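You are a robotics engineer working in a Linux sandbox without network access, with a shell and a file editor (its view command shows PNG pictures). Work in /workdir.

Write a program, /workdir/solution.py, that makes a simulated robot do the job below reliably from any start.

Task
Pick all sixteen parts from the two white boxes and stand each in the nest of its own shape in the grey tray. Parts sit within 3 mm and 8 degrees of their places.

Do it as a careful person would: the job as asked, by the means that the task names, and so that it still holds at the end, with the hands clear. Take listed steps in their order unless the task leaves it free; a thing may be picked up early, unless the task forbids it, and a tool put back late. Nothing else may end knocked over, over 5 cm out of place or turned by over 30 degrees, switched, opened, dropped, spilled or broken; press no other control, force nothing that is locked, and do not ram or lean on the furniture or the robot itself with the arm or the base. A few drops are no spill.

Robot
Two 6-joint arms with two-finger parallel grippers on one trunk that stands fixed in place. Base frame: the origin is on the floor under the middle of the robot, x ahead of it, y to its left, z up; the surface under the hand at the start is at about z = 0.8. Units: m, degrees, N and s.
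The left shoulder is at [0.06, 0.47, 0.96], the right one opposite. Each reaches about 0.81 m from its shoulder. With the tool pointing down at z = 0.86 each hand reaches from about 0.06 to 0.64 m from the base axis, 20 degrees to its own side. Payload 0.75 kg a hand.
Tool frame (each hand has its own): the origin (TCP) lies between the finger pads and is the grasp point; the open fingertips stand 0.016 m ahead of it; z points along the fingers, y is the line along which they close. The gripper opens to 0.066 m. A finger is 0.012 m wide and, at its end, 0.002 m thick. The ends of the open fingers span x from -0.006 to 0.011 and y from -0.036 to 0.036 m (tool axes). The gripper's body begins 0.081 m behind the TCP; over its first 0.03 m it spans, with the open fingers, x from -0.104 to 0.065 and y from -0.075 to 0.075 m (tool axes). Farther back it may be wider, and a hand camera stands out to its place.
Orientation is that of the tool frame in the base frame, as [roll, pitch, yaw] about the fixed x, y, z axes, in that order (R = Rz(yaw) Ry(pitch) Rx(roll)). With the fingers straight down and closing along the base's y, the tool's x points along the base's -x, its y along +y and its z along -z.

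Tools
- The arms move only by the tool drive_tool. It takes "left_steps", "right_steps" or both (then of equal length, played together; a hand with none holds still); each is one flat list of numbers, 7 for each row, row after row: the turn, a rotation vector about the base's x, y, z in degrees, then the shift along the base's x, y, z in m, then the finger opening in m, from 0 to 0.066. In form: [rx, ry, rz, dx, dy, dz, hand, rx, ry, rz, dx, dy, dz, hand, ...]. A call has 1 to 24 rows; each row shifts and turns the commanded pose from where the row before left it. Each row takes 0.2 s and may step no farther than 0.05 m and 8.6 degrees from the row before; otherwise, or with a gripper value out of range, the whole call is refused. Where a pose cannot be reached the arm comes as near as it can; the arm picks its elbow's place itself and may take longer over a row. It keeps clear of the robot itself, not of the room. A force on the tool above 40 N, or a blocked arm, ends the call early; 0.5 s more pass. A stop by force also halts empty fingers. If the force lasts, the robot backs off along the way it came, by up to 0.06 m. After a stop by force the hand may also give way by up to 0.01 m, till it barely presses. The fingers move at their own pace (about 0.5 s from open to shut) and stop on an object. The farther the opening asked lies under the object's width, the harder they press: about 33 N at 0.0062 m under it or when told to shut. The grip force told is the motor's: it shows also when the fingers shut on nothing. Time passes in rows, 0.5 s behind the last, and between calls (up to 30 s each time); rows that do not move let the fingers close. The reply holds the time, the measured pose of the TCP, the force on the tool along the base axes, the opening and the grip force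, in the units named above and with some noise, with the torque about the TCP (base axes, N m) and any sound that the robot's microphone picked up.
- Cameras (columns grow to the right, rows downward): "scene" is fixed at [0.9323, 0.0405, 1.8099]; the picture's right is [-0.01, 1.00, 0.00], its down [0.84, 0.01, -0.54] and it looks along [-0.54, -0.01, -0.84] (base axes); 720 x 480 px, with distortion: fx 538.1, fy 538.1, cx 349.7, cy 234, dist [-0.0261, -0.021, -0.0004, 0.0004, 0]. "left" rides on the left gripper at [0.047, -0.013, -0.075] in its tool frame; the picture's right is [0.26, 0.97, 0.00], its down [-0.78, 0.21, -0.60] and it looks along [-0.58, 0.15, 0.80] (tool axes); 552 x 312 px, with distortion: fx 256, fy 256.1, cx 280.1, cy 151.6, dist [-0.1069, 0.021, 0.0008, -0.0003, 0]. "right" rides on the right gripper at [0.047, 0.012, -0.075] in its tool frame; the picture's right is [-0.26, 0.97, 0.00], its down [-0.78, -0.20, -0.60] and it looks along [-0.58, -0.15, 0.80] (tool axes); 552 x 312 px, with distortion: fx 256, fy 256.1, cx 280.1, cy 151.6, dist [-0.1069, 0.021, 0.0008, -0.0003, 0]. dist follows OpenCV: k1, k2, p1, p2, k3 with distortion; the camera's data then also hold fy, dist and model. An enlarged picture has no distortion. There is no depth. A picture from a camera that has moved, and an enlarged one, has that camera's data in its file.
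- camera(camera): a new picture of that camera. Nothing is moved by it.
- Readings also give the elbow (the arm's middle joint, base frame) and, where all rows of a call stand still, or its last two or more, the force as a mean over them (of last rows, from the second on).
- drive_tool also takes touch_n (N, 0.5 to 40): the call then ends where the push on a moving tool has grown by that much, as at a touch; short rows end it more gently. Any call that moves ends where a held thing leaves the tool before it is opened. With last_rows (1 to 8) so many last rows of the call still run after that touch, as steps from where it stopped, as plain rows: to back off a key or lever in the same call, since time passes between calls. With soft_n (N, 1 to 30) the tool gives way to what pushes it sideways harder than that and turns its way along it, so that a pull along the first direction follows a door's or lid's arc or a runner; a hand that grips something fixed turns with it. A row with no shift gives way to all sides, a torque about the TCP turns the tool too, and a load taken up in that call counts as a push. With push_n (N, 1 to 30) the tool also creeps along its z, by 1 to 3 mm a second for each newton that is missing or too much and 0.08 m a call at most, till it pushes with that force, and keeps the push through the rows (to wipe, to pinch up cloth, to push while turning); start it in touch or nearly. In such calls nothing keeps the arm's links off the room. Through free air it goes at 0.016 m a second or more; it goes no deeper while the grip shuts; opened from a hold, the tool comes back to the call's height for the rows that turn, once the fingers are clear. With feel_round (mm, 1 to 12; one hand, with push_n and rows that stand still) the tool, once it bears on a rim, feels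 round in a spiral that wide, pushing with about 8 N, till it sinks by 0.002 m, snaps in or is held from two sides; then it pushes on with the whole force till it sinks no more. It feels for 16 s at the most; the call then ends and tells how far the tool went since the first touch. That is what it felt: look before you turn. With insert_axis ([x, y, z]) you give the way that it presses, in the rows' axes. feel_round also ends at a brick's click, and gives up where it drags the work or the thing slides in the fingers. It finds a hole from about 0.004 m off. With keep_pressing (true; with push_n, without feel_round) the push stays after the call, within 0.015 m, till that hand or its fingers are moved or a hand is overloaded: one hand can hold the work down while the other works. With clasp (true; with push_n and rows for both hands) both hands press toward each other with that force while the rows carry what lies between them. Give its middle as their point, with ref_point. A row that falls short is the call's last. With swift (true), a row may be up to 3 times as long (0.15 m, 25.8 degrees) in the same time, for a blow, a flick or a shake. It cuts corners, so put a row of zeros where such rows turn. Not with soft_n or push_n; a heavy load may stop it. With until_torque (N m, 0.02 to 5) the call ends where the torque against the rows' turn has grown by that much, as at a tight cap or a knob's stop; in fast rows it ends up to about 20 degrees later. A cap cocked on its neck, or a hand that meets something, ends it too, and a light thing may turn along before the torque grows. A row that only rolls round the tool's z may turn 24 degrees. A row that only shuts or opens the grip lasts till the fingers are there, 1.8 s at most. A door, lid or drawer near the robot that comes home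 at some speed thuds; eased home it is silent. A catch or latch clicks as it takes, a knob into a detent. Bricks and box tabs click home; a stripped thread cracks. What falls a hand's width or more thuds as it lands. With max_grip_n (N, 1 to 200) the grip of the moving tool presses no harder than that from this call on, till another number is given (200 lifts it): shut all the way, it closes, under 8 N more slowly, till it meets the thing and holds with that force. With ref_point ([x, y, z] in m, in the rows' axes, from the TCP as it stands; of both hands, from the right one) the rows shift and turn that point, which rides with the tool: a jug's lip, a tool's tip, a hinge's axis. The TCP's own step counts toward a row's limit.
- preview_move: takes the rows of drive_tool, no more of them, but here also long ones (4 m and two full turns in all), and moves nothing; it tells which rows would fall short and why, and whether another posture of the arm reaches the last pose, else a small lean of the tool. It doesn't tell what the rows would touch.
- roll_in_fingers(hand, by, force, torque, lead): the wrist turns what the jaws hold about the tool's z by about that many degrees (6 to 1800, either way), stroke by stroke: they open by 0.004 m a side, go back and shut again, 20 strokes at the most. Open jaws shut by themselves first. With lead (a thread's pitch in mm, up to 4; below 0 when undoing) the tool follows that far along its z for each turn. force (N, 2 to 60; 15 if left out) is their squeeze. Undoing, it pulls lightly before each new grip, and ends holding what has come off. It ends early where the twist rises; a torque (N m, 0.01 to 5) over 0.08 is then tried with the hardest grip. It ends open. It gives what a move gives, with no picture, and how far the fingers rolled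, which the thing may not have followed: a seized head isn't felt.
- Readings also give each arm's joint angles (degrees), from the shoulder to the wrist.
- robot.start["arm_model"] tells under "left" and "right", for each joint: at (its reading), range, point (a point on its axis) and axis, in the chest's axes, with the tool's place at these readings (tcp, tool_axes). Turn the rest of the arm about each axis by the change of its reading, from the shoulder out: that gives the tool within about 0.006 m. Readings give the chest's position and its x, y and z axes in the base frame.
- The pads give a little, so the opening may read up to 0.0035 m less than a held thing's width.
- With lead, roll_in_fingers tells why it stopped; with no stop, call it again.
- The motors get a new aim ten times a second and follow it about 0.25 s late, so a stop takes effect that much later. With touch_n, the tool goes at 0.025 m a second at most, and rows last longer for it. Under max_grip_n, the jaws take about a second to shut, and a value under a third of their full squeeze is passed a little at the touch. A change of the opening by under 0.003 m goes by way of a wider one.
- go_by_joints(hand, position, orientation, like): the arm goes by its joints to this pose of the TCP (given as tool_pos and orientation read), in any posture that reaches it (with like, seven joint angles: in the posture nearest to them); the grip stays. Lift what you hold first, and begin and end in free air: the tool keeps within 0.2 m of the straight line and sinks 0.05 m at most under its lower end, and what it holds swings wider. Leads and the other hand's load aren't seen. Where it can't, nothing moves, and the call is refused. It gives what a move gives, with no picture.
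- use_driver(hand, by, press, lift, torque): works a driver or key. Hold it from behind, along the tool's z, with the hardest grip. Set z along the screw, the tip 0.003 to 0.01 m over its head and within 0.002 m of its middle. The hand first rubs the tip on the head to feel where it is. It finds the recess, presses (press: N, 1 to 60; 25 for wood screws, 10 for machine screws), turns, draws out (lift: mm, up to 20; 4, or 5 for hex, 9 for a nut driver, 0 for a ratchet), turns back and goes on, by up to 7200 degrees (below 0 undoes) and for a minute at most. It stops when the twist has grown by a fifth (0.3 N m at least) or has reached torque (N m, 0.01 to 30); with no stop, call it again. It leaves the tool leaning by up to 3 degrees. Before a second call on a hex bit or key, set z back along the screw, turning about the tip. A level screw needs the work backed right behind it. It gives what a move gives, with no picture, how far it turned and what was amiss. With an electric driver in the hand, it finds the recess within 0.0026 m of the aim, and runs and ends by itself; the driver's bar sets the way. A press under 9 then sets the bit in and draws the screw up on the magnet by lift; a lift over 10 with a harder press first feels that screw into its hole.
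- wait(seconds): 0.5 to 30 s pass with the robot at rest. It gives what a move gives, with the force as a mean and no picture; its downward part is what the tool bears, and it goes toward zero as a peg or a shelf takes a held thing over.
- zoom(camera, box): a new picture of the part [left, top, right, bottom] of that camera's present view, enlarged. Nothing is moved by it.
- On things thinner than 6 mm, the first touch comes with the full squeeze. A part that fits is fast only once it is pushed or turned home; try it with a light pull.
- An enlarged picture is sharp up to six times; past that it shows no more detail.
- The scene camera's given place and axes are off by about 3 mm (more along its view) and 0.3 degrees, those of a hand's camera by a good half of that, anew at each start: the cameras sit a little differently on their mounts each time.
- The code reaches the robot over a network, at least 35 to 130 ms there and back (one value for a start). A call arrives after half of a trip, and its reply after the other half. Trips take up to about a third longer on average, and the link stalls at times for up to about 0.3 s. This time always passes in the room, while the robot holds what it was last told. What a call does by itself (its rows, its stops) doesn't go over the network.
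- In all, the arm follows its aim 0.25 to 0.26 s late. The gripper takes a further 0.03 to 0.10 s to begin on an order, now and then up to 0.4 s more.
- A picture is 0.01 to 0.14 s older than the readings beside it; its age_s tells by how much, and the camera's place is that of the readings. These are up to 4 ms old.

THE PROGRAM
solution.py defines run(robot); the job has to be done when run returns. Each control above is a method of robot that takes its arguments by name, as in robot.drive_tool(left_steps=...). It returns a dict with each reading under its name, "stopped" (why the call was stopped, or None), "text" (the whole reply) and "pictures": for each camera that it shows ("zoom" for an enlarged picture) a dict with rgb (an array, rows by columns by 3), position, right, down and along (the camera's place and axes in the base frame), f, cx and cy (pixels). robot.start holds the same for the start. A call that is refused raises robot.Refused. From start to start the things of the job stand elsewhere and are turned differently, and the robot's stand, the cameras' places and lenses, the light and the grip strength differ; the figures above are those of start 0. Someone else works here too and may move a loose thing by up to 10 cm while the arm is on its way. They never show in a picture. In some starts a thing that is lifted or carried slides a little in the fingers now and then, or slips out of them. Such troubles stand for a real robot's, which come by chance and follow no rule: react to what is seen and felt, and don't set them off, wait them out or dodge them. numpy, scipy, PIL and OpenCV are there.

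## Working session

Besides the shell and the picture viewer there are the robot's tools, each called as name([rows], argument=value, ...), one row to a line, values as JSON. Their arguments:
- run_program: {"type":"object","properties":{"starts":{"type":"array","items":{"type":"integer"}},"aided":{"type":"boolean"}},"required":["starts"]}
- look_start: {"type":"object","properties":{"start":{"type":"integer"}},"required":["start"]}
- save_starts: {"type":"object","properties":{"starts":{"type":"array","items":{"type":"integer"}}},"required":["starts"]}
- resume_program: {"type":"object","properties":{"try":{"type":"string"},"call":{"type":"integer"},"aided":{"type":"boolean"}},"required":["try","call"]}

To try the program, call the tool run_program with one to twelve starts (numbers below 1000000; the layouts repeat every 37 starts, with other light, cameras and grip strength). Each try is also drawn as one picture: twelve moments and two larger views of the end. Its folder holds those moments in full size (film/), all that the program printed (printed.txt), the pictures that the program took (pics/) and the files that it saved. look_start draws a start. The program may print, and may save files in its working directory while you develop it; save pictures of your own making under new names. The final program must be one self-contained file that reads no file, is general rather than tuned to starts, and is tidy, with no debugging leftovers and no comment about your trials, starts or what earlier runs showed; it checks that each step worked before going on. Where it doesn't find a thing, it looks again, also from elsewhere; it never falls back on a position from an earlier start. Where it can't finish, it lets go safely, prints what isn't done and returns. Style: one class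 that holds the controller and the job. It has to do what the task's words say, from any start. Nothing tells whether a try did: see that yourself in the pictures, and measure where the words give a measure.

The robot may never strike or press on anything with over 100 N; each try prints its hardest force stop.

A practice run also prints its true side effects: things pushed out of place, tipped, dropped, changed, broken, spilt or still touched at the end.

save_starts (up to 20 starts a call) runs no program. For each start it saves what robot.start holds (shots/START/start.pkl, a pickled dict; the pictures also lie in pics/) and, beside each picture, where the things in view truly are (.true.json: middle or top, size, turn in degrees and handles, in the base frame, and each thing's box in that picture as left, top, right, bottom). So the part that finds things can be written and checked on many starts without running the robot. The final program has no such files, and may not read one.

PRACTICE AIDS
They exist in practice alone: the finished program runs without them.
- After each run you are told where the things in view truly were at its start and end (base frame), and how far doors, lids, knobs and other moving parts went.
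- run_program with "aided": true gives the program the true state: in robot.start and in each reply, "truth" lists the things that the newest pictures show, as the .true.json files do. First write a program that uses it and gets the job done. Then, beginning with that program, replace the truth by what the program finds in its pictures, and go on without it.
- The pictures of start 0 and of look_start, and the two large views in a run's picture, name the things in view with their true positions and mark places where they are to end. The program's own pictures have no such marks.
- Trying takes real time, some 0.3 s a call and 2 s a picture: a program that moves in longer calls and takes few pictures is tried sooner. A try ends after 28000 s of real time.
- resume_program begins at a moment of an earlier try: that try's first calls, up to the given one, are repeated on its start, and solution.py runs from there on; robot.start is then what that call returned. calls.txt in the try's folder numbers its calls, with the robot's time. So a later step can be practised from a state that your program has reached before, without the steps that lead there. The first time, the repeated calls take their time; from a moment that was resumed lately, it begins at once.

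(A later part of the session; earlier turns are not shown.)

```bash
cd /workdir && ls runs | tail -20 && for d in runs/023_*; do echo $d; ls $d; tail -3 $d/log.txt 2>/dev/null | cut -c1-200; done; wc -l src/*.py; free -m; df -h . | tail -1
```

```text
019_start60
019_start65
020_start41
020_start53
020_start56
020_start61
020_start76
020_start95
021_start56
022_start10
022_start13
022_start15
022_start17
022_start18
023_start22
023_start27
023_start29
023_start32
023_start33
023_start34
runs/023_start22
log.txt
pics
printed.txt
solution.py
[175 228s c78] MOVE right square block [ 506.1 -263.5] nest 6 w 26 cost 0.26 0.80 lean [8, 7] q5 [-43, -47]
[176 264s c78]   travel [ 2.2  0.4 -0.6  0.1 -0.1 -0.2]
[177 264s c130]   part 88 [ 1.8  1.5  0.3  0.  -0.  -0.3]
runs/023_start27
log.txt
pics
printed.txt
solution.py
[71 122s c239] SURVEY tray [521.5   3.8] filled 0 round 482,205 t0 s95; clamp 603,-474 t0 s94; squar 578,-265 t0 s94; feed  383,-69 t0 s94; corne 408,493 t0 s93; feed  652,-230 t0 s92; clamp 476,255 t
[71 122s c241] MOVE left round billet [609.9 511. ] nest 5 w 30 cost 0.00 0.00 lean [0, 0] q5 [-7, 5]
[72 159s c246]   travel [-1.2 -1.7 -4.5 -0.2  0.6  0.3]
runs/023_start29
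log.txt
pics
printed.txt
solution.py
[138 257s c102]   steer [ 0.3  1.2  0.1 -0.1 -0.   0. ]
[140 260s c102]   steer [ 1.2  0.1 -0.9  0.1  0.1  0. ]
[141 260s c114]   load 91/92 [-0.2  1.3 -0.1 -0.   0.3 -0.2] w 25.00
runs/023_start32
log.txt
pics
printed.txt
solution.py
[147 253s c105]   steer [ 1.7 -1.1 -0.5 -0.2  0.1  0.1]
[148 253s c242]   load 88/89 [ 0.2  0.   0.  -0.   0.1  0. ] w 15.80
[148 253s c242]   tray 91 0.90 [ 0.1  0.7  0.5 -0. ] miss [ 1.4 -2.1  3.1 -0.2  0.2  0.2]
runs/023_start33
log.txt
pics
printed.txt
solution.py
[99 194s c127]   travel [ 1.7 -1.3 -1.6 -0.4 -0.1  0.2]
[100 194s c127] FAIL see_part the hex spacer is not where it was seen 0
[102 199s c127]   travel [-1.6  0.7  3.1  0.2 -0.4  0.1]
runs/023_start34
calls.txt
film
film.png
log.txt
out.pkl
pics
printed.txt
solution.py
[581 981s c433]   seated 15 feed cam True 86 [-0.1 -0.2 -0.5]
[581 981s c433] SURVEY tray [405.5 -40.4] filled 16  MISSING []
[581 981s c433] END rss 790
  160 src/a_geometry.py
  202 src/b_things.py
  433 src/c_vision.py
  162 src/d_arm.py
  340 src/e_plan.py
  464 src/f_job.py
 1761 total
               total        used        free      shared  buff/cache   available
Mem:            3984         349        3612          13         260        3634
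Swap:              0           0           0
/dev/vda        252G  6.5G   75G   8% /
```

```bash
cd /workdir && cat src/a_geometry.py src/b_things.py
```

```text
"""Stand sixteen parts in the nests of a tray with two soft-jointed arms.

The scene camera finds the bench, the tray and the parts by fitting their outlines to its pictures. Each arm
is calibrated against the tray with its hand camera, which then guides every grasp and every insertion.
Poses are 4 x 4 matrices; lengths are in metres unless a table says otherwise.
"""
from contextlib import suppress
from types import SimpleNamespace as Record

import cv2
import numpy as np
from scipy.spatial import ConvexHull
from scipy.spatial.transform import Rotation

MM = 0.001
DEG = np.pi / 180
X, Y, Z = np.eye(3)


# ---------------------------------------------------------------- poses and solids

def unit(v):
    return v / (np.linalg.norm(v, axis=-1, keepdims=True) + 1e-12)


def pose(rotation=np.eye(3), position=(0, 0, 0)):
    T = np.eye(4)
    T[:3, :3], T[:3, 3] = rotation, position
    return T


def shift(v):
    return pose(position=v)


def turn(rotvec):
    return pose(cv2.Rodrigues(np.asarray(rotvec, float))[0])


def inverse(T):
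    return pose(T[:3, :3].T, -T[:3, 3] @ T[:3, :3])


def apply(T, points):
    return points @ T[:3, :3].T + T[:3, 3]


def motion(twist, pivot):
    """The rigid motion that turns by twist[3:] about the pivot and shifts by twist[:3]."""
    return shift(pivot + twist[:3]) @ turn(twist[3:]) @ shift(-pivot)


def difference(A, B):
    """The shift and turn that take pose B to pose A."""
    return np.r_[A[:3, 3] - B[:3, 3], Rotation.from_matrix(A[:3, :3] @ B[:3, :3].T).as_rotvec()]


def tilt(T):
    """The angle between a part's axis and the vertical."""
    return np.arccos(min(1.0, abs(T[2, 2])))


def aligning(a, b):
    """The least turn that takes direction a to direction b."""
    axis = np.cross(a, b)
    return unit(axis) * np.arctan2(np.linalg.norm(axis), a @ b)


def grid(*axes):
    return np.stack(np.meshgrid(*axes, indexing="ij"), -1).reshape(-1, len(axes))


def arc(radius, angles):
    return radius * np.c_[np.cos(angles), np.sin(angles)]


def regular(radius, corners):
    return arc(radius, np.arange(corners) * 2 * np.pi / corners)


def rectangle(a, b):
    return np.array([[a, -b], [a, b], [-a, b], [-a, -b]]) / 2


def at_height(outline, z):
    return np.c_[outline, np.full(len(outline), z)]


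def side_normals(outline):
    return unit(np.roll(outline, -1, 0) - outline) @ [[0, -1], [1, 0]]


def grown(outline, by):
    after = side_normals(outline)
    before = np.roll(after, 1, 0)
    return outline + by * (after + before) / (1 + (after * before).sum(1))[:, None]


def along(a, b, step):
    """Evenly spread points inside the segment from a to b."""
    count = max(1, round(np.linalg.norm(b - a) / step))
    return a + np.outer((np.arange(count) + 0.5) / count, b - a)


def line_edges(segments, step):
    """Rows of (point, tangent) along the segments."""
    return np.array([(p, unit(b - a)) for a, b in segments for p in along(a, b, step)])


def ring(corners):
    return list(zip(corners, np.roll(corners, -1, 0)))


def solid(corners, planes=None):
    """A convex body as points on it, its bounding planes and its extent."""
    planes = np.unique(ConvexHull(corners).equations.round(6), axis=0) if planes is None else planes
    return Record(corners=corners, planes=planes, low=corners.min(0), high=corners.max(0))


def block(low, high):
    return solid(grid(*zip(low, high)))


def rod(a, b, radius):
    section = apply(turn(aligning(Z, unit(b - a))), at_height(regular(radius * 1.08, 8), 0))
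    between = (along(a, b, 2 * radius)[:, None] + section).reshape(-1, 3)
    body = solid(np.vstack([a + section, b + section]))
    return solid(np.vstack([body.corners, between]), body.planes)


def placed(T, bodies):
    return [solid(apply(T, body.corners), body.planes @ inverse(T)) for body in bodies]


def nearby(points, bodies, limit):
    """The bodies that may come within a limit of the points."""
    extents = np.reshape([(body.low, body.high) for body in bodies], (-1, 2, 3))
    close = ((extents[:, 0] < points.max(0) + limit) & (extents[:, 1] > points.min(0) - limit)).all(1)
    return [bodies[i] for i in np.flatnonzero(close)]


def distances(points, bodies, limit):
    """How far each point lies outside the nearest body, up to the limit."""
    result = np.full(len(points), limit)
    for body in nearby(points, bodies, limit):
        result = np.minimum(result, (body.planes[:, :3] @ points.T + body.planes[:, 3:]).max(0))
    return result


def hidden(points, eye, bodies, margin=0.0):
    """Which points have one of the bodies, swollen by the margin, between them and the eye."""
    result = np.zeros(len(points), bool)
    for body in bodies:
        start = (body.planes[:, :3] @ eye + body.planes[:, 3] - margin)[:, None]
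        slope = body.planes[:, :3] @ (points - eye).T + 1e-12
        cut = -start / slope
        result |= np.where(slope < 0, cut, 0).max(0) < np.where(slope > 0, cut, 1).min(0, initial=1)
    return result


# ---------------------------------------------------------------- parts, tray and bench

BENCH_Z = 0.8
TRAY_SIZE = np.array([176, 344, 22]) * MM
TRAY_Z = BENCH_Z + TRAY_SIZE[2]
NEST_DEPTH = 13.3 * MM  # under the chamfer of its mouth
NEST_PLAY = 1.25 * MM
BOX_SIDE, BOX_HEIGHT, BOX_WALL = 208 * MM, 26 * MM, 4 * MM
CHAMFER = 1 * MM


def prism_edges(outline, height):
    """Rows of (point, tangent, normal of one face, normal of the other), and which of them are sharp."""
    sides = at_height(side_normals(outline), 0)
    rows, sharp = [], []

    def add(a, b, first, second, is_sharp=True):
        for point in along(a, b, 3 * MM):
            rows.append((point, unit(b - a), first, second))
            sharp.append(is_sharp)

    for end in (1, -1):
        outer = ring(at_height(outline, end * (height / 2 - CHAMFER)))
        inner = ring(at_height(grown(outline, -CHAMFER), end * height / 2))
        for side, wide, narrow in zip(sides, outer, inner):
            add(*wide, side, unit(side + end * Z))
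            add(*narrow, unit(side + end * Z), end * Z)
    rise = (height / 2 - CHAMFER) * Z
    for corner, side, before in zip(at_height(outline, 0), sides, np.roll(sides, 1, 0)):
        add(corner - rise, corner + rise, side, before, side @ before < 0.9)
    return np.array(rows), np.array(sharp)


def prism(outline, height, turns, colour, pinches, mirror=X, pieces=(slice(None),)):
    """A kind of part, given in mm. A pinch is (direction in degrees, middle, width, cost of using it)."""
    outline, height = np.array(outline) * MM, height * MM
    edges, sharp = prism_edges(outline, height)
    spins = [turn(Z * 2 * np.pi * i / turns) for i in range(turns)]
    bodies = [solid(np.vstack([at_height(outline[piece], z) for z in (-height / 2, height / 2)])) for piece in pieces]
    rim = np.vstack([outline, line_edges(ring(outline), 8 * MM)[:, 0]]) if len(outline) < 9 else outline[::2]
    return Record(outline=outline, height=height, turns=turns, colour=colour, pinches=pinches, edges=edges, sharp=sharp,
                  round=turns > 6, symmetries=np.array(spins + [s @ turn(unit(mirror) * np.pi) for s in spins]),
                  bodies=bodies, skin=np.vstack([at_height(rim, z) for z in np.linspace(-0.5, 0.5, 4) * height]))


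KINDS = {
    "hex spacer": prism(regular(13, 6), 36, 6, "brass", [(30, (0, 0), 22.5, 0), (0, (0, 0), 26, 6)]),
    "round billet": prism(regular(15, 24), 38, 24, "steel", [(0, (0, 0), 30, 0)]),
    "guide pin": prism(regular(9, 24), 42, 24, "steel", [(0, (0, 0), 18, 0)]),
    "square block": prism(rectangle(26, 26), 40, 4, "wood", [(0, (0, 0), 26, 0)]),
    "corner stop": prism(np.array([(0, 0), (30, 0), (30, 15), (15, 15), (15, 30), (0, 30)]) - 12.5, 36, 1, "green",
                         [(0, (2.5, -5), 30, 0), (90, (-5, 2.5), 30, 0), (135, (2.5, 2.5), 42.4, 9)],
                         mirror=X + Y, pieces=([0, 1, 2, 3], [0, 3, 4, 5])),
    "clamp wedge": prism([(13, -17), (13, 17), (-13, 7), (-13, -7)], 36, 1, "red",
                         [(0, (0, 0), 26, 0), (69, (7.3, 2.2), 31.7, 6), (111, (7.3, -2.2), 31.7, 6)]),
    "feed cam": prism(arc(17, np.linspace(-1, 1, 17) * np.arccos(-8 / 17)), 36, 1, "blue",
                      [(0, (4.5, 0), 25, 0), (90, (0.5, 0), 34, 2)]),
    "pusher head": prism(rectangle(17, 36), 44, 2, "black", [(0, (0, 0), 16, 0), (90, (0, 0), 36, 0.5)]),
}

# Kind, place on the tray's top (mm) and turn (degrees).
NESTS = [(kind, shift((x * MM, y * MM, 0)) @ turn(Z * angle * DEG)) for kind, x, y, angle in (
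    ("corner stop", -56, -140, -90), ("guide pin", -56, -84, 0), ("hex spacer", -56, -28, 90),
    ("pusher head", -56, 28, 0), ("clamp wedge", -57, 84, 0), ("round billet", -56, 140, 0),
    ("square block", 0, -112, 0), ("square block", 0, -56, 0), ("round billet", 0, 0, 0),
    ("guide pin", 0, 56, 0), ("hex spacer", 0, 112, 0),
    ("feed cam", 56, -112, -90), ("corner stop", 56, -56, 180), ("hex spacer", 56, 0, 0),
    ("clamp wedge", 56, 55, 90), ("feed cam", 56, 112, 0))]
ALL_NESTS = frozenset(range(len(NESTS)))
MOUTHS = [apply(T, at_height(grown(KINDS[kind].outline, NEST_PLAY), 0)) for kind, T in NESTS]
MOUTH_EDGES = [line_edges(ring(mouth), 3 * MM) for mouth in MOUTHS]
NEST_EDGES = np.vstack(MOUTH_EDGES)
NEST_HOLLOWS = [solid(np.vstack([mouth + Z, mouth - Z])) for mouth in MOUTHS]
TRAY_BODY = block(-TRAY_SIZE * (0.5, 0.5, 1), TRAY_SIZE * (0.5, 0.5, 0))


def box_bodies():
    half = BOX_SIDE / 2
    wall = block((half - BOX_WALL, -half, 0), (half, half, BOX_HEIGHT))
    return [placed(turn(Z * i * np.pi / 2), [wall])[0] for i in range(4)]


def bench_bodies():
    """The machine and the stock on the bench, measured from the bench's near right corner."""
    blocks = [((278, 200, 0), (343, 268, 6)), ((278, 202, 0), (336, 229, 42)),  # stop block on its plate
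              ((405, 40, 0), (560, 280, 58)), ((295, -200, 0), (560, 30, 110)),  # press bed, magazine
              ((290, 458, 0), (432, 722, 42)), ((294, 730, 0), (424, 866, 22)),  # blanks, cork
              ((290, 880, 0), (400, 1135, 10)), ((560, 150, 0), (720, 900, 100)),  # coasters, valves
              ((455, 500, 0), (560, 1135, 45))]  # stamp, tins and cork block
    rods = [(6, [(329, 252, 0), (329, 252, 138)]),  # stop cylinder
            (12, [(318, 30, 29), (317, 163, 29)]),  # pusher cylinder
            (19, [(360, 169, 0), (360, 169, 170)]), (19, [(522, 303, 0), (522, 303, 170)]),  # press posts
            (15, [(346, 160, 160), (534, 312, 160)]), (16, [(439, 236, 170), (439, 236, 296)]),  # press beam, ram
            (42, [(439, 236, 110), (439, 236, 135)]), (25, [(297, -30, 0), (297, -30, 800)]),  # press plate, guard post
            (5, [(329, 252, 130), (331, 175, 130), (332, 144, 116), (345, 125, 92), (376, 127, 58), (390, 126, 10)]),
            (5, [(324, 45, 55), (330, 102, 56), (332, 130, 78), (332, 150, 118)]),  # blue hoses
            (5, [(435, 245, 277), (421, 302, 272), (419, 340, 259), (419, 361, 240), (420, 377, 205),
                 (420, 374, 110), (431, 378, 58), (463, 405, 12), (530, 460, 6)])]  # red hose
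    return ([block(*np.array(corners) * MM) for corners in blocks]
            + [rod(np.array(a) * MM, np.array(b) * MM, radius * MM) for radius, path in rods for a, b in zip(path, path[1:])])


BENCH_SIZE = np.array([450, 1210]) * MM  # as far as the arms reach
BENCH_BODIES = bench_bodies()
BENCH_EDGES = line_edges(np.array([((0, 0, 0), (0, 1210, 0)), ((268, 0, 0), (268, 1210, 0))]) * MM, 16 * MM)
BENCH_EDGES = np.vstack([BENCH_EDGES, line_edges(np.array([
    ((0, 0, 0), (268, 0, 0)), ((0, 1210, 0), (268, 1210, 0)), ((290, 458, 42), (432, 458, 42)),
    ((278, 268, 6), (343, 268, 6)), *ring(np.array([(278, 202, 42), (278, 229, 42), (336, 229, 42), (336, 202, 42)]))]) * MM, 6 * MM)])
BOX_BODIES = box_bodies()
BOX_EDGES = line_edges([side for width in (BOX_SIDE, BOX_SIDE - 2 * BOX_WALL)
                        for side in ring(at_height(rectangle(width, width), BOX_HEIGHT))], 10 * MM)


def furniture(cell):
    """Everything on the bench but the parts."""
    return (placed(cell.tray, [TRAY_BODY]) + placed(cell.bench, BENCH_BODIES)
            + [wall for box in cell.boxes for wall in placed(box, BOX_BODIES)])


def known_parts(cell, but=None):
    """The shapes and poses of the loose and the seated parts."""
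    return ([(part.shape, part.pose) for part in cell.parts if part is not but]
            + [(KINDS[NESTS[nest][0]], seat(cell.tray, nest)) for nest in cell.filled])


def part_bodies(cell, but=None):
    return [body for shape, T in known_parts(cell, but) for body in placed(T, shape.bodies)]


def obstacles(cell, but=None):
    return furniture(cell) + part_bodies(cell, but)


def free_nests(cell, kind):
    return [nest for nest in range(len(NESTS)) if NESTS[nest][0] == kind and nest not in cell.filled]


def missing_kinds(cell, parts):
    """The kinds with more empty nests than loose parts."""
    return [kind for kind in KINDS if len(free_nests(cell, kind)) > sum(part.kind == kind for part in parts)]


def on_bench(cell, points):
    local = apply(inverse(cell.bench), points)[..., :2]
    return ((local > -3 * MM) & (local < BENCH_SIZE + 3 * MM)).all(-1)


def floor_height(cell, point):
    """The height of the surface on which a part at this point would rest."""
    floors = [(cell.tray, TRAY_SIZE[:2] / 2, TRAY_Z), (cell.bench @ shift((0.31, 0.248, 0)), (0.033, 0.02), BENCH_Z + 6 * MM)]
    floors += [(box, BOX_SIDE / 2, BENCH_Z + BOX_WALL) for box in cell.boxes]
    return next((z for T, half, z in floors if (abs(apply(inverse(T), point)[:2]) < half).all()), BENCH_Z)


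def lowest(shape, T):
    return apply(T, shape.skin)[:, 2].min()


def seat(tray, nest):
    """The pose of a part that sits in a nest."""
    kind, T = NESTS[nest]
    return tray @ T @ shift(Z * (KINDS[kind].height / 2 - NEST_DEPTH))


def tray_edges(filled):
    """The tray's rim, the mouths of its empty nests and the tops of its seated parts."""
    tops = [apply(T, at_height(KINDS[kind].outline, KINDS[kind].height - NEST_DEPTH)) for kind, T in NESTS]
    outlines = [tops[nest] if nest in filled else MOUTHS[nest] for nest in range(len(NESTS))]
    return line_edges([side for outline in outlines + [at_height(rectangle(*TRAY_SIZE[:2]), 0)] for side in ring(outline)], 4 * MM)


def nearest_twin(shape, T, like):
    """Of the poses in which a part looks as it does at T, the one nearest to another pose."""
    twins = T @ shape.symmetries
    twin = twins[(twins[:, :3, :3] * like[:3, :3]).sum((1, 2)).argmax()]
    return twin @ turn(Z * (difference(like, twin)[3:] @ twin[:3, 2])) if shape.round else twin


def distinct(shape, rotations, apart):
    """The rotations, without those in which the part looks almost as it does in an earlier one."""
    kept, twins = [], np.zeros((0, 9))
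    for T in rotations:
        if (twins @ T[:3, :3].ravel()).max(initial=-1) < 1 + 2 * np.cos(apart):
            kept.append(T)
            twins = np.vstack([twins, (T @ shape.symmetries)[:, :3, :3].reshape(-1, 9)])
    return kept


def attitudes(shape, manner, step):
    """The rotations in which a part stands, lies, leans or rests anyhow, a step apart."""
    ways = np.arange(0, 360, 45) * DEG
    if manner == "standing":
        rests = [np.eye(4)]
    elif manner == "lying":
        faces = at_height(ConvexHull(shape.outline).equations[:, :2], 0)
        rests = [turn(aligning(face, -Z)) for face in (faces if len(faces) < 9 else (X, -X))]
    else:
        leans = (20,) if manner == "leaning" else (42, 65, 88)
        rests = [turn(way * lean * DEG) for lean in leans for way in at_height(arc(1, ways), 0)]
    return distinct(shape, [turn(Z * yaw) @ rest for rest in rests for yaw in np.arange(0, 2 * np.pi - 0.01, step)], 0.8 * step)
```

```bash
cd /workdir && cat src/c_vision.py
```

```text
# ---------------------------------------------------------------- pictures

DIRECTIONS = 12
SEED_STEP = 30 * MM
SURE = 0.72
STILL = np.zeros((1, 2))
# What is added to a match's score, standing and otherwise: steel shows faintly, and stray lines mimic dull parts.
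BIAS = {"steel": (0.08, -0.05), "black": (0, -0.13), "wood": (0, -0.06), "brass": (0, -0.06)}
LEVEL = np.array([0.02, 0.02, 1e-5, 1e-5, 1e-5, 0.3])
LOOSE = np.array([0.02, 0.02, 1e-5, 0.3, 0.3, 0.3])
UNBOUND = np.array([0.02, 0.02, 0.02, 0.3, 0.3, 0.3])


def camera_pose(picture):
    axes = np.stack([picture["right"], picture["down"], picture["along"]], 1)
    return pose(Rotation.from_matrix(axes).as_matrix(), picture["position"])


def make_view(picture, camera, grey=np.ones(3)):
    """A picture with its camera's pose; grey is the tray's tint as that camera shows it."""
    rgb = picture["rgb"].astype(np.float32)
    return Record(camera=camera, f=np.array([picture["f"], picture.get("fy", picture["f"])]),
                  centre=np.array([picture["cx"], picture["cy"]]), dist=picture.get("dist"), rgb=rgb,
                  size=np.array(rgb.shape[1::-1]), soft=cv2.GaussianBlur(np.sqrt(rgb + 8), (0, 0), 0.8),
                  grey=grey, maps={}, fingers=[], before=None)


def project(view, points):
    local = apply(inverse(view.camera), points)
    xy = local[..., :2] / np.maximum(local[..., 2:], 1e-3)
    if view.dist is not None:
        k1, k2, p1, p2, k3 = view.dist
        xy = np.clip(xy, -3, 3)
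        r = np.minimum((xy * xy).sum(-1, keepdims=True), 3)
        xy = xy * (1 + r * (k1 + r * (k2 + r * k3)) + 2 * (xy @ [p2, p1])[..., None]) + r * [p2, p1]
    return xy * view.f + view.centre


def in_picture(view, pixels, border=3):
    return ((pixels >= border) & (pixels < view.size - 1 - border)).all(-1)


def pixel_size(view, point):
    return max(apply(inverse(view.camera), point)[2], 0.02) / view.f[0]


def sample(image, pixels):
    """Interpolate an image at a two-dimensional array of pixel positions."""
    return cv2.remap(image, pixels.astype(np.float32), None, cv2.INTER_LINEAR, borderMode=cv2.BORDER_REPLICATE)


def ramp(value, zero, one):
    return np.clip((value - zero) / (one - zero), 0, 1)


def edge_maps(view):
    """The grain of a view and, for each direction, each pixel's distance (in twentieths) to an edge with that normal."""
    if "edges" not in view.maps:
        smooth = cv2.GaussianBlur(view.soft, (0, 0), 0.6)
        bands = np.dstack([smooth.mean(2), (smooth[..., 0] - smooth[..., 2]) / 2, (smooth[..., 0] - smooth[..., 1]) / 2])
        gx, gy = (cv2.Sobel(bands, cv2.CV_32F, *order, scale=1 / 8) for order in ((1, 0), (0, 1)))
        best = np.hypot(gx, gy).argmax(2)[..., None]
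        gx, gy = (np.take_along_axis(g, best, 2)[..., 0] for g in (gx, gy))
        strength = np.hypot(gx, gy)
        grain = max(float(np.percentile(strength[strength > 1e-3], 30)), 0.015)
        thin = cv2.Canny(*((g * 1000).astype(np.int16) for g in (gx, gy)), 2000 * grain, 3500 * grain, L2gradient=True) > 0
        direction = np.arctan2(gy, gx) * DIRECTIONS / np.pi
        maps = []
        for i in range(DIRECTIONS):
            match = thin & (abs((direction - i + DIRECTIONS / 2) % DIRECTIONS - DIRECTIONS / 2) < 1.3)
            maps.append(np.minimum(cv2.distanceTransform((~match).astype(np.uint8), cv2.DIST_L2, 3) * 20, 255))
        view.maps["edges"] = grain, np.array(maps).astype(np.uint8)
    return view.maps["edges"]


def colour_map(view, colour):
    """How well each pixel suits a colour, from 0 to 1."""
    if colour not in view.maps:
        rgb = cv2.GaussianBlur(view.rgb, (0, 0), 1.0) / view.grey + 6
        red, blue = np.log(rgb[..., 0] / rgb[..., 1]), np.log(rgb[..., 2] / rgb[..., 1])
        light = rgb.max(2) / np.percentile(rgb[::4, ::4, 1], 80)
        glare = ramp(view.rgb[..., 0], 235, 250)
        view.maps[colour] = {
            "red": lambda: ramp(red, 0.3, 0.6) * ramp(red + 2 * blue, -0.2, 0.1),
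            "green": lambda: ramp(-red, 0.1, 0.3) * ramp(-blue, 0.05, 0.2),
            "blue": lambda: ramp(blue - red, 0.25, 0.55) * ramp(blue, 0.1, 0.25),
            "brass": lambda: np.maximum(ramp(red - blue, 0.15, 0.35) * ramp(-blue, 0.08, 0.2) * ramp(red, 0.7, 0.5),
                                        np.maximum(glare, ramp(light, 1.15, 1.4)) / 2),
            "wood": lambda: ramp(red - blue + 0.3 * glare, 0.36, 0.56) * ramp(0.08 * glare - blue, 0.18, 0.32) * ramp(red, 0.7, 0.5),
            "black": lambda: ramp(light, 0.75, 0.5) * ramp(np.hypot(red, blue), 0.35, 0.2),
            "steel": lambda: ramp(light, 0.1, 0.25) * ramp(np.hypot(red, blue), 0.6, 0.4),
        }[colour]().astype(np.float32)
    return view.maps[colour]


def image_edges(view, T, edges):
    """World points, pixels and picture normals of model edges at a pose."""
    points = apply(T, edges[:, 0])
    pixels = project(view, points)
    tangents = project(view, apply(T, edges[:, 0] + 1e-4 * edges[:, 1])) - pixels
    return points, pixels, unit(tangents) @ [[0, 1], [-1, 0]]


def nearest_edges(view, pixels, normals, reach, signed):
    """The offset along each normal to the likeliest edge, and how far it can be trusted."""
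    steps = np.arange(-reach - 1.25, reach + 1.3, 0.25)
    profile = sample(view.soft, pixels[:, None] + normals[:, None] * steps[:, None])
    if signed:
        profile = profile * (profile / profile.max(1, keepdims=True)) ** 3 / 4
    slope = (profile[:, 6:] - profile[:, :-6]) / 1.5
    slope = slope.mean(2) if signed else np.sqrt((slope ** 2).mean(2))
    slope, steps = slope / edge_maps(view)[0], steps[4:-4]
    before, middle, after = slope[:, :-2], slope[:, 1:-1], slope[:, 2:]
    peaks = np.where((middle >= before) & (middle > after) & (middle > 1.5), middle, 0)
    pick = np.arange(len(pixels)), (np.sqrt(peaks) * np.exp(-(steps / reach) ** 2)).argmax(1)
    bend = np.minimum((before + after - 2 * middle)[pick], -1e-6)
    offsets = steps[pick[1]] + 0.25 * np.clip((before - after)[pick] / (2 * bend), -0.5, 0.5)
    return offsets, ramp(peaks[pick], 1.5, 6) * in_picture(view, pixels)


def fit(view, edges_at, T, spread, reaches, prior=None, pivot=None, signed=False):
    """Move a pose until the model's edges lie on the picture's.

    spread holds the expected shift and turn (about the pivot) from the prior pose; reaches holds the search
    distance in pixels for each round. Signed edges are dark on their left and light on their right.
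    """
    prior = T if prior is None else prior
    anchor = shift(apply(inverse(T), T[:3, 3] if pivot is None else pivot))
    stiffness = np.diag(1 / np.square(spread))
    for reach in reaches:
        edges = edges_at(T)
        if len(edges) < 6:
            break
        points, pixels, normals = image_edges(view, T, edges)
        offsets, trust = nearest_edges(view, pixels, normals, reach, signed)
        centre = (T @ anchor)[:3, 3]
        pull = np.stack([((project(view, points + 1e-5 * axis) - pixels) * normals).sum(1) / 1e-5 for axis in (X, Y, Z)], 1)
        jacobian = np.hstack([pull, np.cross(points - centre, pull)])
        back = stiffness @ difference(prior @ anchor, T @ anchor)
        step = np.zeros(6)
        for scale in (0.8, 0.5, 0.35, 0.35):
            weights = trust / (1 + ((offsets - jacobian @ step) / (scale * reach)) ** 2) ** 2
            step = np.linalg.solve(jacobian.T * weights @ jacobian + stiffness, jacobian.T * weights @ offsets + back)
        T = motion(step, centre) @ T
    return T


def gather(view, image, pixels, moves, layers=0):
    """An image's values at the pixels, for each of a number of moves of them all."""
    pixels, moves = np.rint(np.clip(pixels, -9999, 9999)).astype(np.int32), np.rint(moves).astype(np.int32)
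    width, height = view.size
    columns = np.clip(pixels[..., 0] + moves[:, :1], 0, width - 1)
    rows = np.clip(pixels[..., 1] + moves[:, 1:], 0, height - 1)
    return image.ravel()[(rows + layers * height) * width + columns]


def edge_support(view, pixels, normals, moves=STILL, tolerance=2.5, weights=None):
    """The share of model edges that lie near picture edges of their direction, for each move."""
    layers = np.rint(np.arctan2(normals[:, 1], normals[:, 0]) * DIRECTIONS / np.pi).astype(np.int32) % DIRECTIONS
    gaps = gather(view, edge_maps(view)[1], pixels, moves, layers)
    return np.average(np.maximum(1 - (gaps / np.float32(20 * tolerance)) ** 2, 0), 1, weights)


def visible_edges(view, shape, T, screens=()):
    """A part's edges that the camera can see, and which of them belong to its silhouette."""
    eye = apply(inverse(T), view.camera[:3, 3])
    first, second = (((eye - shape.edges[:, 0]) * shape.edges[:, i]).sum(1) > 0 for i in (2, 3))
    seen = np.flatnonzero((first != second) | (first & shape.sharp))
    if len(shape.bodies) > 1:
        seen = seen[~hidden(shape.edges[seen, 0], eye, shape.bodies, -1.05 * CHAMFER)]
    if screens:
        seen = seen[~hidden(apply(T, shape.edges[seen, 0]), view.camera[:3, 3], screens)]
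    return shape.edges[seen], (first != second)[seen]


def part_scores(view, shape, T, moves, tolerance, screens=()):
    """How well a part at a pose suits the picture (0 to 1), and how much of it it explains, for each move in pixels."""
    edges, silhouette = visible_edges(view, shape, T)
    points, pixels, normals = image_edges(view, T, edges)
    shown = in_picture(view, pixels) & ~hidden(points, view.camera[:3, 3], screens)
    scores = np.zeros(len(moves))
    if (silhouette & shown).sum() < 10:
        return scores, scores
    stride = 1 if len(moves) == 1 else 2
    outline, middle = pixels[silhouette & shown][::2 * stride], project(view, T[:3, 3])
    colours = colour_map(view, shape.colour)
    inside = gather(view, colours, middle + 0.8 * (outline - middle), moves).mean(1)
    live, used = inside > 0.25, np.flatnonzero(shown)[::stride]
    if not live.any():
        return scores, scores
    spots = pixels[used] @ [1, 1j] * pixel_size(view, T[:3, 3])
    weights = (0.5 + 0.5 * silhouette[used]) / np.maximum(1 - abs(spots - spots[:, None]) / (3 * MM * stride), 0).sum(1)
    scores[live] = edge_support(view, pixels[used], normals[used], moves[live], tolerance, weights)
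    if shape.colour not in ("steel", "brass"):
        outside = gather(view, colours, middle + 1.25 * (outline - middle), moves[live]).mean(1)
        scores[live] = 0.75 * scores[live] + 0.25 * ramp(inside[live] - outside, 0, 0.7)
    scores *= ramp(inside, 0.1, 0.55) * ramp(shown.mean(), -0.3, 0.55)
    return scores, np.maximum(scores - 0.35, 0) * weights.sum()


def match_part(view, shape, guesses, window, spread, screens=(), keep=3, prior=None, pivot=None):
    """Search round each guessed pose and refine the best few: gives the fit that explains most."""
    trials = []
    for T in guesses:
        size = pixel_size(view, T[:3, 3])
        step = max(2, round(1.2 * MM / size))
        line = np.arange(-round(window / size / step), round(window / size / step) + 1) * step
        moves = grid(line, line)
        _, evidence = part_scores(view, shape, T, moves, 1.6 * step, screens)
        trials.append((evidence.max(), T, moves[evidence.argmax()], step))
    best = Record(score=0, evidence=0, pose=guesses[0])
    for evidence, guess, move, step in sorted(trials, key=lambda trial: -trial[0])[:keep]:
        if evidence == 0:
            break
        across = view.camera[:3, :2].T * MM
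        rates = project(view, guess[:3, 3] + across) - project(view, guess[:3, 3])
        T = shift(move @ np.linalg.inv(rates) @ across) @ guess
        T = fit(view, lambda P: visible_edges(view, shape, P, screens)[0], T, spread,
                (2 * step, 1.5 * step, 1.5 * step, 2.5, 2, 2), prior, pivot)
        (score,), (evidence,) = part_scores(view, shape, T, STILL, max(2.2, 0.7 * step), screens)
        if evidence > best.evidence:
            best = Record(score=score, evidence=evidence, pose=T)
    return best


def top_view(view, image, low, high, z, step):
    """An image of a view redrawn as seen from above at height z; rows run along x."""
    xs, ys = np.arange(low[0], high[0], step), np.arange(low[1], high[1], step)
    return sample(image, project(view, grid(xs, ys, [z])).reshape(len(xs), len(ys), 2))


def spot_tray(view):
    """The tray's rough pose, from its pattern of nests."""
    low, high, step, half = np.array([0.0, -0.6]), np.array([0.95, 0.6]), 2.5 * MM, 80
    light = top_view(view, np.log(view.rgb.mean(2) + 8), low, high, TRAY_Z, step)
    marks = np.minimum(abs(light - cv2.medianBlur((light * 40).astype(np.uint8), 25) / np.float32(40)), 0.4)
    best = (-1, None)
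    for angle in np.arange(0, 360, 3) * DEG:
        pattern, plate = np.zeros((2, 2 * half + 1, 2 * half + 1), np.float32)
        for image, outlines in ((pattern, MOUTHS), (plate, [at_height(rectangle(*TRAY_SIZE[:2] - 12 * MM), 0)])):
            corners = [np.rint(16 * (apply(turn(Z * angle), o)[:, 1::-1] / step + half)).astype(np.int32) for o in outlines]
            cv2.fillPoly(image, corners, 1, shift=4)
        kernel = pattern / pattern.sum() - (plate - pattern) / (plate - pattern).sum()
        _, score, _, (column, row) = cv2.minMaxLoc(cv2.matchTemplate(marks, kernel, cv2.TM_CCORR))
        if score > best[0]:
            best = score, shift(np.r_[low + (np.array([row, column]) + half) * step, TRAY_Z]) @ turn(Z * angle)
    return best[1]


def spot_outline(view, edges, guess, reach, angles=(0,)):
    """Slide a level outline over the bench round a guess, to where it matches best."""
    size = pixel_size(view, guess[:3, 3])
    line = np.arange(-reach, reach + size, 1.5 * size)
    offsets = grid(line, line, [0])
    best = (-1, guess)
    for angle in angles:
        T = guess @ turn(Z * angle)
        points, _, normals = image_edges(view, T, edges)
        pixels = project(view, points + offsets[:, None])
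        scores = edge_support(view, pixels, normals, STILL, 2.0)
        if scores.max() > best[0]:
            best = scores.max(), shift(offsets[scores.argmax()]) @ T
    return fit(view, lambda _: edges, best[1], LEVEL, (3, 2, 2))


def nest_edges(view, tray, screens):
    """The edges of the nests that show in a view."""
    points = apply(tray, NEST_EDGES[:, 0])
    shown = np.flatnonzero(in_picture(view, project(view, points)))
    return NEST_EDGES[shown[~hidden(points[shown], view.camera[:3, 3], screens, 1.5 * MM)]]


def tray_support(view, tray, screens):
    """How many points on the nests' edges should show, and the share of them that do."""
    edges = nest_edges(view, tray, screens)
    return len(edges), edge_support(view, *image_edges(view, tray, edges)[1:])[0] if len(edges) else 0


def search_tray(view, guess, screens, window):
    """The tray's pose in a view whose camera may be some degrees off, or None."""
    edges = nest_edges(view, guess, screens)
    if len(edges) < 60:
        return None
    pivot = apply(guess, edges[:, 0]).mean(0)
    line = np.arange(-window, window + 1, 4)
    moves, trials = grid(line, line), []
    for yaw, lift in grid(np.array([-6, -3, 0, 3, 6]) * DEG, np.array([-20, -10, 0, 10, 20]) * MM):
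        T = motion(np.r_[Z * lift, Z * yaw], pivot) @ guess
        scores = edge_support(view, *image_edges(view, T, edges[::2])[1:], moves, 7)
        rates = project(view, pivot + MM * np.array([X, Y])) - project(view, pivot)
        trials.append((scores.max(), shift(np.r_[moves[scores.argmax()] @ np.linalg.inv(rates) * MM, 0]) @ T))
    fits = [fit(view, lambda P: nest_edges(view, P, screens), T, UNBOUND, (12, 9, 6, 4, 3, 2.5, 2.5), pivot=pivot, signed=True)
            for _, T in sorted(trials, key=lambda trial: -trial[0])[:5]]
    best = max(fits, key=lambda T: tray_support(view, T, screens)[1])
    count, support = tray_support(view, best, screens)
    return best if count >= 60 and support > 0.6 else None


def tray_tint(view, tray, screens):
    points = apply(tray, grid([-0.028, 0.028], np.linspace(-0.15, 0.15, 60), [0]))
    pixels = project(view, points[~hidden(points, view.camera[:3, 3], screens, 2 * MM)])
    tint = np.median(sample(view.rgb, pixels[in_picture(view, pixels)][None])[0], 0)
    return tint / tint.mean()


def sighted_at(view, shape, T, z):
    """Slide a part along the line of sight until its lowest point is at a height."""
    ray = T[:3, 3] - view.camera[:3, 3]
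    return shift(ray * (z - lowest(shape, T)) / ray[2]) @ T


def grounded(cell, view, shape, T):
    """Slide a part along the line of sight until it rests on a surface, in a nest or on seated parts."""
    for z in (TRAY_Z, BENCH_Z + 6 * MM, BENCH_Z + BOX_WALL, BENCH_Z):
        if floor_height(cell, sighted_at(view, shape, T, z)[:3, 3]) > z - 0.5 * MM:
            break
    if z == TRAY_Z:
        hollows = placed(cell.tray, [hollow for nest, hollow in enumerate(NEST_HOLLOWS) if nest not in cell.filled])
        others = part_bodies(cell)
        for rise in np.arange(-NEST_DEPTH, 19 * MM if tilt(T) > 30 * DEG else MM, 2 * MM):
            points = apply(sighted_at(view, shape, T, z + rise), shape.skin)
            in_tray = (points[:, 2] < z - MM) & (distances(points, hollows, 3 * MM) > 2 * MM)
            if not in_tray.any() and distances(points, others, MM).min() > -2 * MM:
                return sighted_at(view, shape, T, z + rise)
    return sighted_at(view, shape, T, z)


def settle_part(view, shape, T, screens):
    """The fits that a rough pose may stand for: level, tilted or both."""
    free = match_part(view, shape, [T], 0, LOOSE, screens)
    free.evidence *= 0.87
    if tilt(free.pose) > 25 * DEG and tilt(T) > DEG:
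        return [free]
    upright = motion(np.r_[0, 0, 0, aligning(free.pose[:3, 2] * np.sign(free.pose[2, 2]), Z)], free.pose[:3, 3]) @ free.pose
    level = match_part(view, shape, [T if tilt(T) < DEG else upright], 0, LEVEL, screens)
    return [level] if tilt(free.pose) < 6 * DEG else [level, free]


def is_possible(cell, view, shape, T, bodies):
    """Whether a part at this pose is on the bench, clear of other things and of the sight of other parts."""
    floor = floor_height(cell, T[:3, 3]) + MM
    core = np.maximum(apply(T, shape.skin * 0.6), (-np.inf, -np.inf, floor))
    if not on_bench(cell, T[:3, 3]) or distances(core, bodies, MM).min() <= 0:
        return False
    tops = np.reshape([P[:3, 3] + Z * other.height * 0.45 for other, P in known_parts(cell)], (-1, 3))
    return (distances(apply(inverse(cell.bench), np.r_[T[:2, 3], floor][None]), BENCH_BODIES, MM)[0] > -4 * MM
            and not hidden(tops, view.camera[:3, 3], placed(T, shape.bodies), -2 * MM).any())


def nests_showing(view, tray, bodies, margin):
    """The share of the nests' edges behind some bodies that the picture shows all the same."""
    behind = NEST_EDGES[hidden(apply(tray, NEST_EDGES[:, 0]), view.camera[:3, 3], bodies, margin)]
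    return edge_support(view, *image_edges(view, tray, behind)[1:])[0] if len(behind) > 3 else 0


def credit(cell, view, shape, match, T, screens):
    """How far a match at a pose can be believed.

    A leaning part needs something to lean on, and a part on the tray hides the nests behind it.
    """
    score = match.score + BIAS.get(shape.colour, (0, -0.04))[int(tilt(T) > DEG)]
    if DEG < tilt(T) < 75 * DEG and distances(apply(T, shape.skin), screens, 9 * MM).min() > 6 * MM:
        score -= 0.1
    if shape.colour in ("steel", "black"):
        score -= 0.35 * nests_showing(view, cell.tray, placed(T, shape.bodies), 2 * MM)
    return score


def novelty(view, shape, match, screens):
    """Further credit for what an earlier picture did not show, since it cannot be furniture."""
    earlier = part_scores(view.before, shape, match.pose, STILL, 2.2, screens)[0][0] if view.before else 1
    return 0.3 * max(match.score - earlier - 0.15, 0)


def spot_parts(cell, view, kind, rotations, bodies):
    """Sightings of one kind of part near the view's seed points; the bodies may hide some of it."""
    shape = KINDS[kind]
    blur = 7 * MM / pixel_size(view, view.seeds.mean(0))
    tinted = sample(cv2.GaussianBlur(colour_map(view, shape.colour), (0, 0), blur), project(view, view.seeds)[None])[0] > 0.1
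    found = []
    for seed in view.seeds[tinted & (distances(view.seeds, bodies, MM) > -5 * MM)]:
        screens = [body for body in bodies + view.fingers if hidden(seed[None], view.camera[:3, 3], [body], 45 * MM)[0]]
        guesses = [sighted_at(view, shape, shift(seed) @ R, floor_height(cell, seed)) for R in rotations]
        match = match_part(view, shape, guesses, 0.6 * SEED_STEP, LEVEL if tilt(rotations[0]) < DEG else LOOSE, screens)
        if match.score < 0.4:
            continue
        for settled in settle_part(view, shape, grounded(cell, view, shape, match.pose), screens):
            T = grounded(cell, view, shape, settled.pose)
            if settled.score > 0.45 and is_possible(cell, view, shape, T, bodies):
                new = novelty(view, shape, settled, screens)
                found.append(Record(kind=kind, shape=shape, pose=T, ray=unit(T[:3, 3] - view.camera[:3, 3]), novelty=new,
                                    score=credit(cell, view, shape, settled, T, screens) + new, evidence=settled.evidence))
    return found


def likeliest(cell, sightings, least):
    """The best sightings that do not overlap, as many of each kind as there are empty nests."""
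    def near(part, others, reach):
        return [other for other in others if np.linalg.norm((part.pose - other.pose)[:3, 3]) < reach]

    def belief(part):
        refuted = sum(other.kind == part.kind for other in near(part, cell.phantoms, 18 * MM))
        return part.score - refuted * (0.08 if tilt(part.pose) < DEG else 0.14)

    parts, sightings = [], [part for part in sightings if belief(part) > least]
    for part in sorted(sightings, key=belief, reverse=True):
        outdone = any(other.kind == part.kind and other.evidence > part.evidence and other.score > part.score - 0.1
                      for other in near(part, sightings, 18 * MM))
        if not outdone and part.kind in missing_kinds(cell, parts) and not near(part, parts, 18 * MM):
            parts.append(part)
    return parts


def find_parts(cell, views):
    """The loose parts that the views show. Parts that are not found standing are sought in other attitudes."""
    sightings = []
    for manner, step in (("standing", 15), ("lying", 15), ("leaning", 20), ("anyhow", 25)):
        cell.parts = [part for part in likeliest(cell, sightings, SURE) if part.score - 1.5 * part.novelty > SURE]
        for kind in missing_kinds(cell, cell.parts):
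            rotations, bodies = attitudes(KINDS[kind], manner, step * DEG), obstacles(cell)
            sightings += [part for view in views for part in spot_parts(cell, view, kind, rotations, bodies)]
    return likeliest(cell, sightings, 0.58)


def is_seated(view, tray, nest):
    """Whether the picture shows a nest's part standing in it."""
    shape, place = KINDS[NESTS[nest][0]], seat(tray, nest)
    match = match_part(view, shape, [place], 2 * MM, LEVEL, view.fingers + placed(tray, [TRAY_BODY]), prior=place)
    off, askew = np.linalg.norm(difference(nearest_twin(shape, match.pose, place), place).reshape(2, 3), axis=1)
    doubt = nests_showing(view, tray, placed(place, shape.bodies), -1.5 * MM)
    return match.score > 0.38 + 0.3 * doubt and off < 3.5 * MM and askew < 8 * DEG
```

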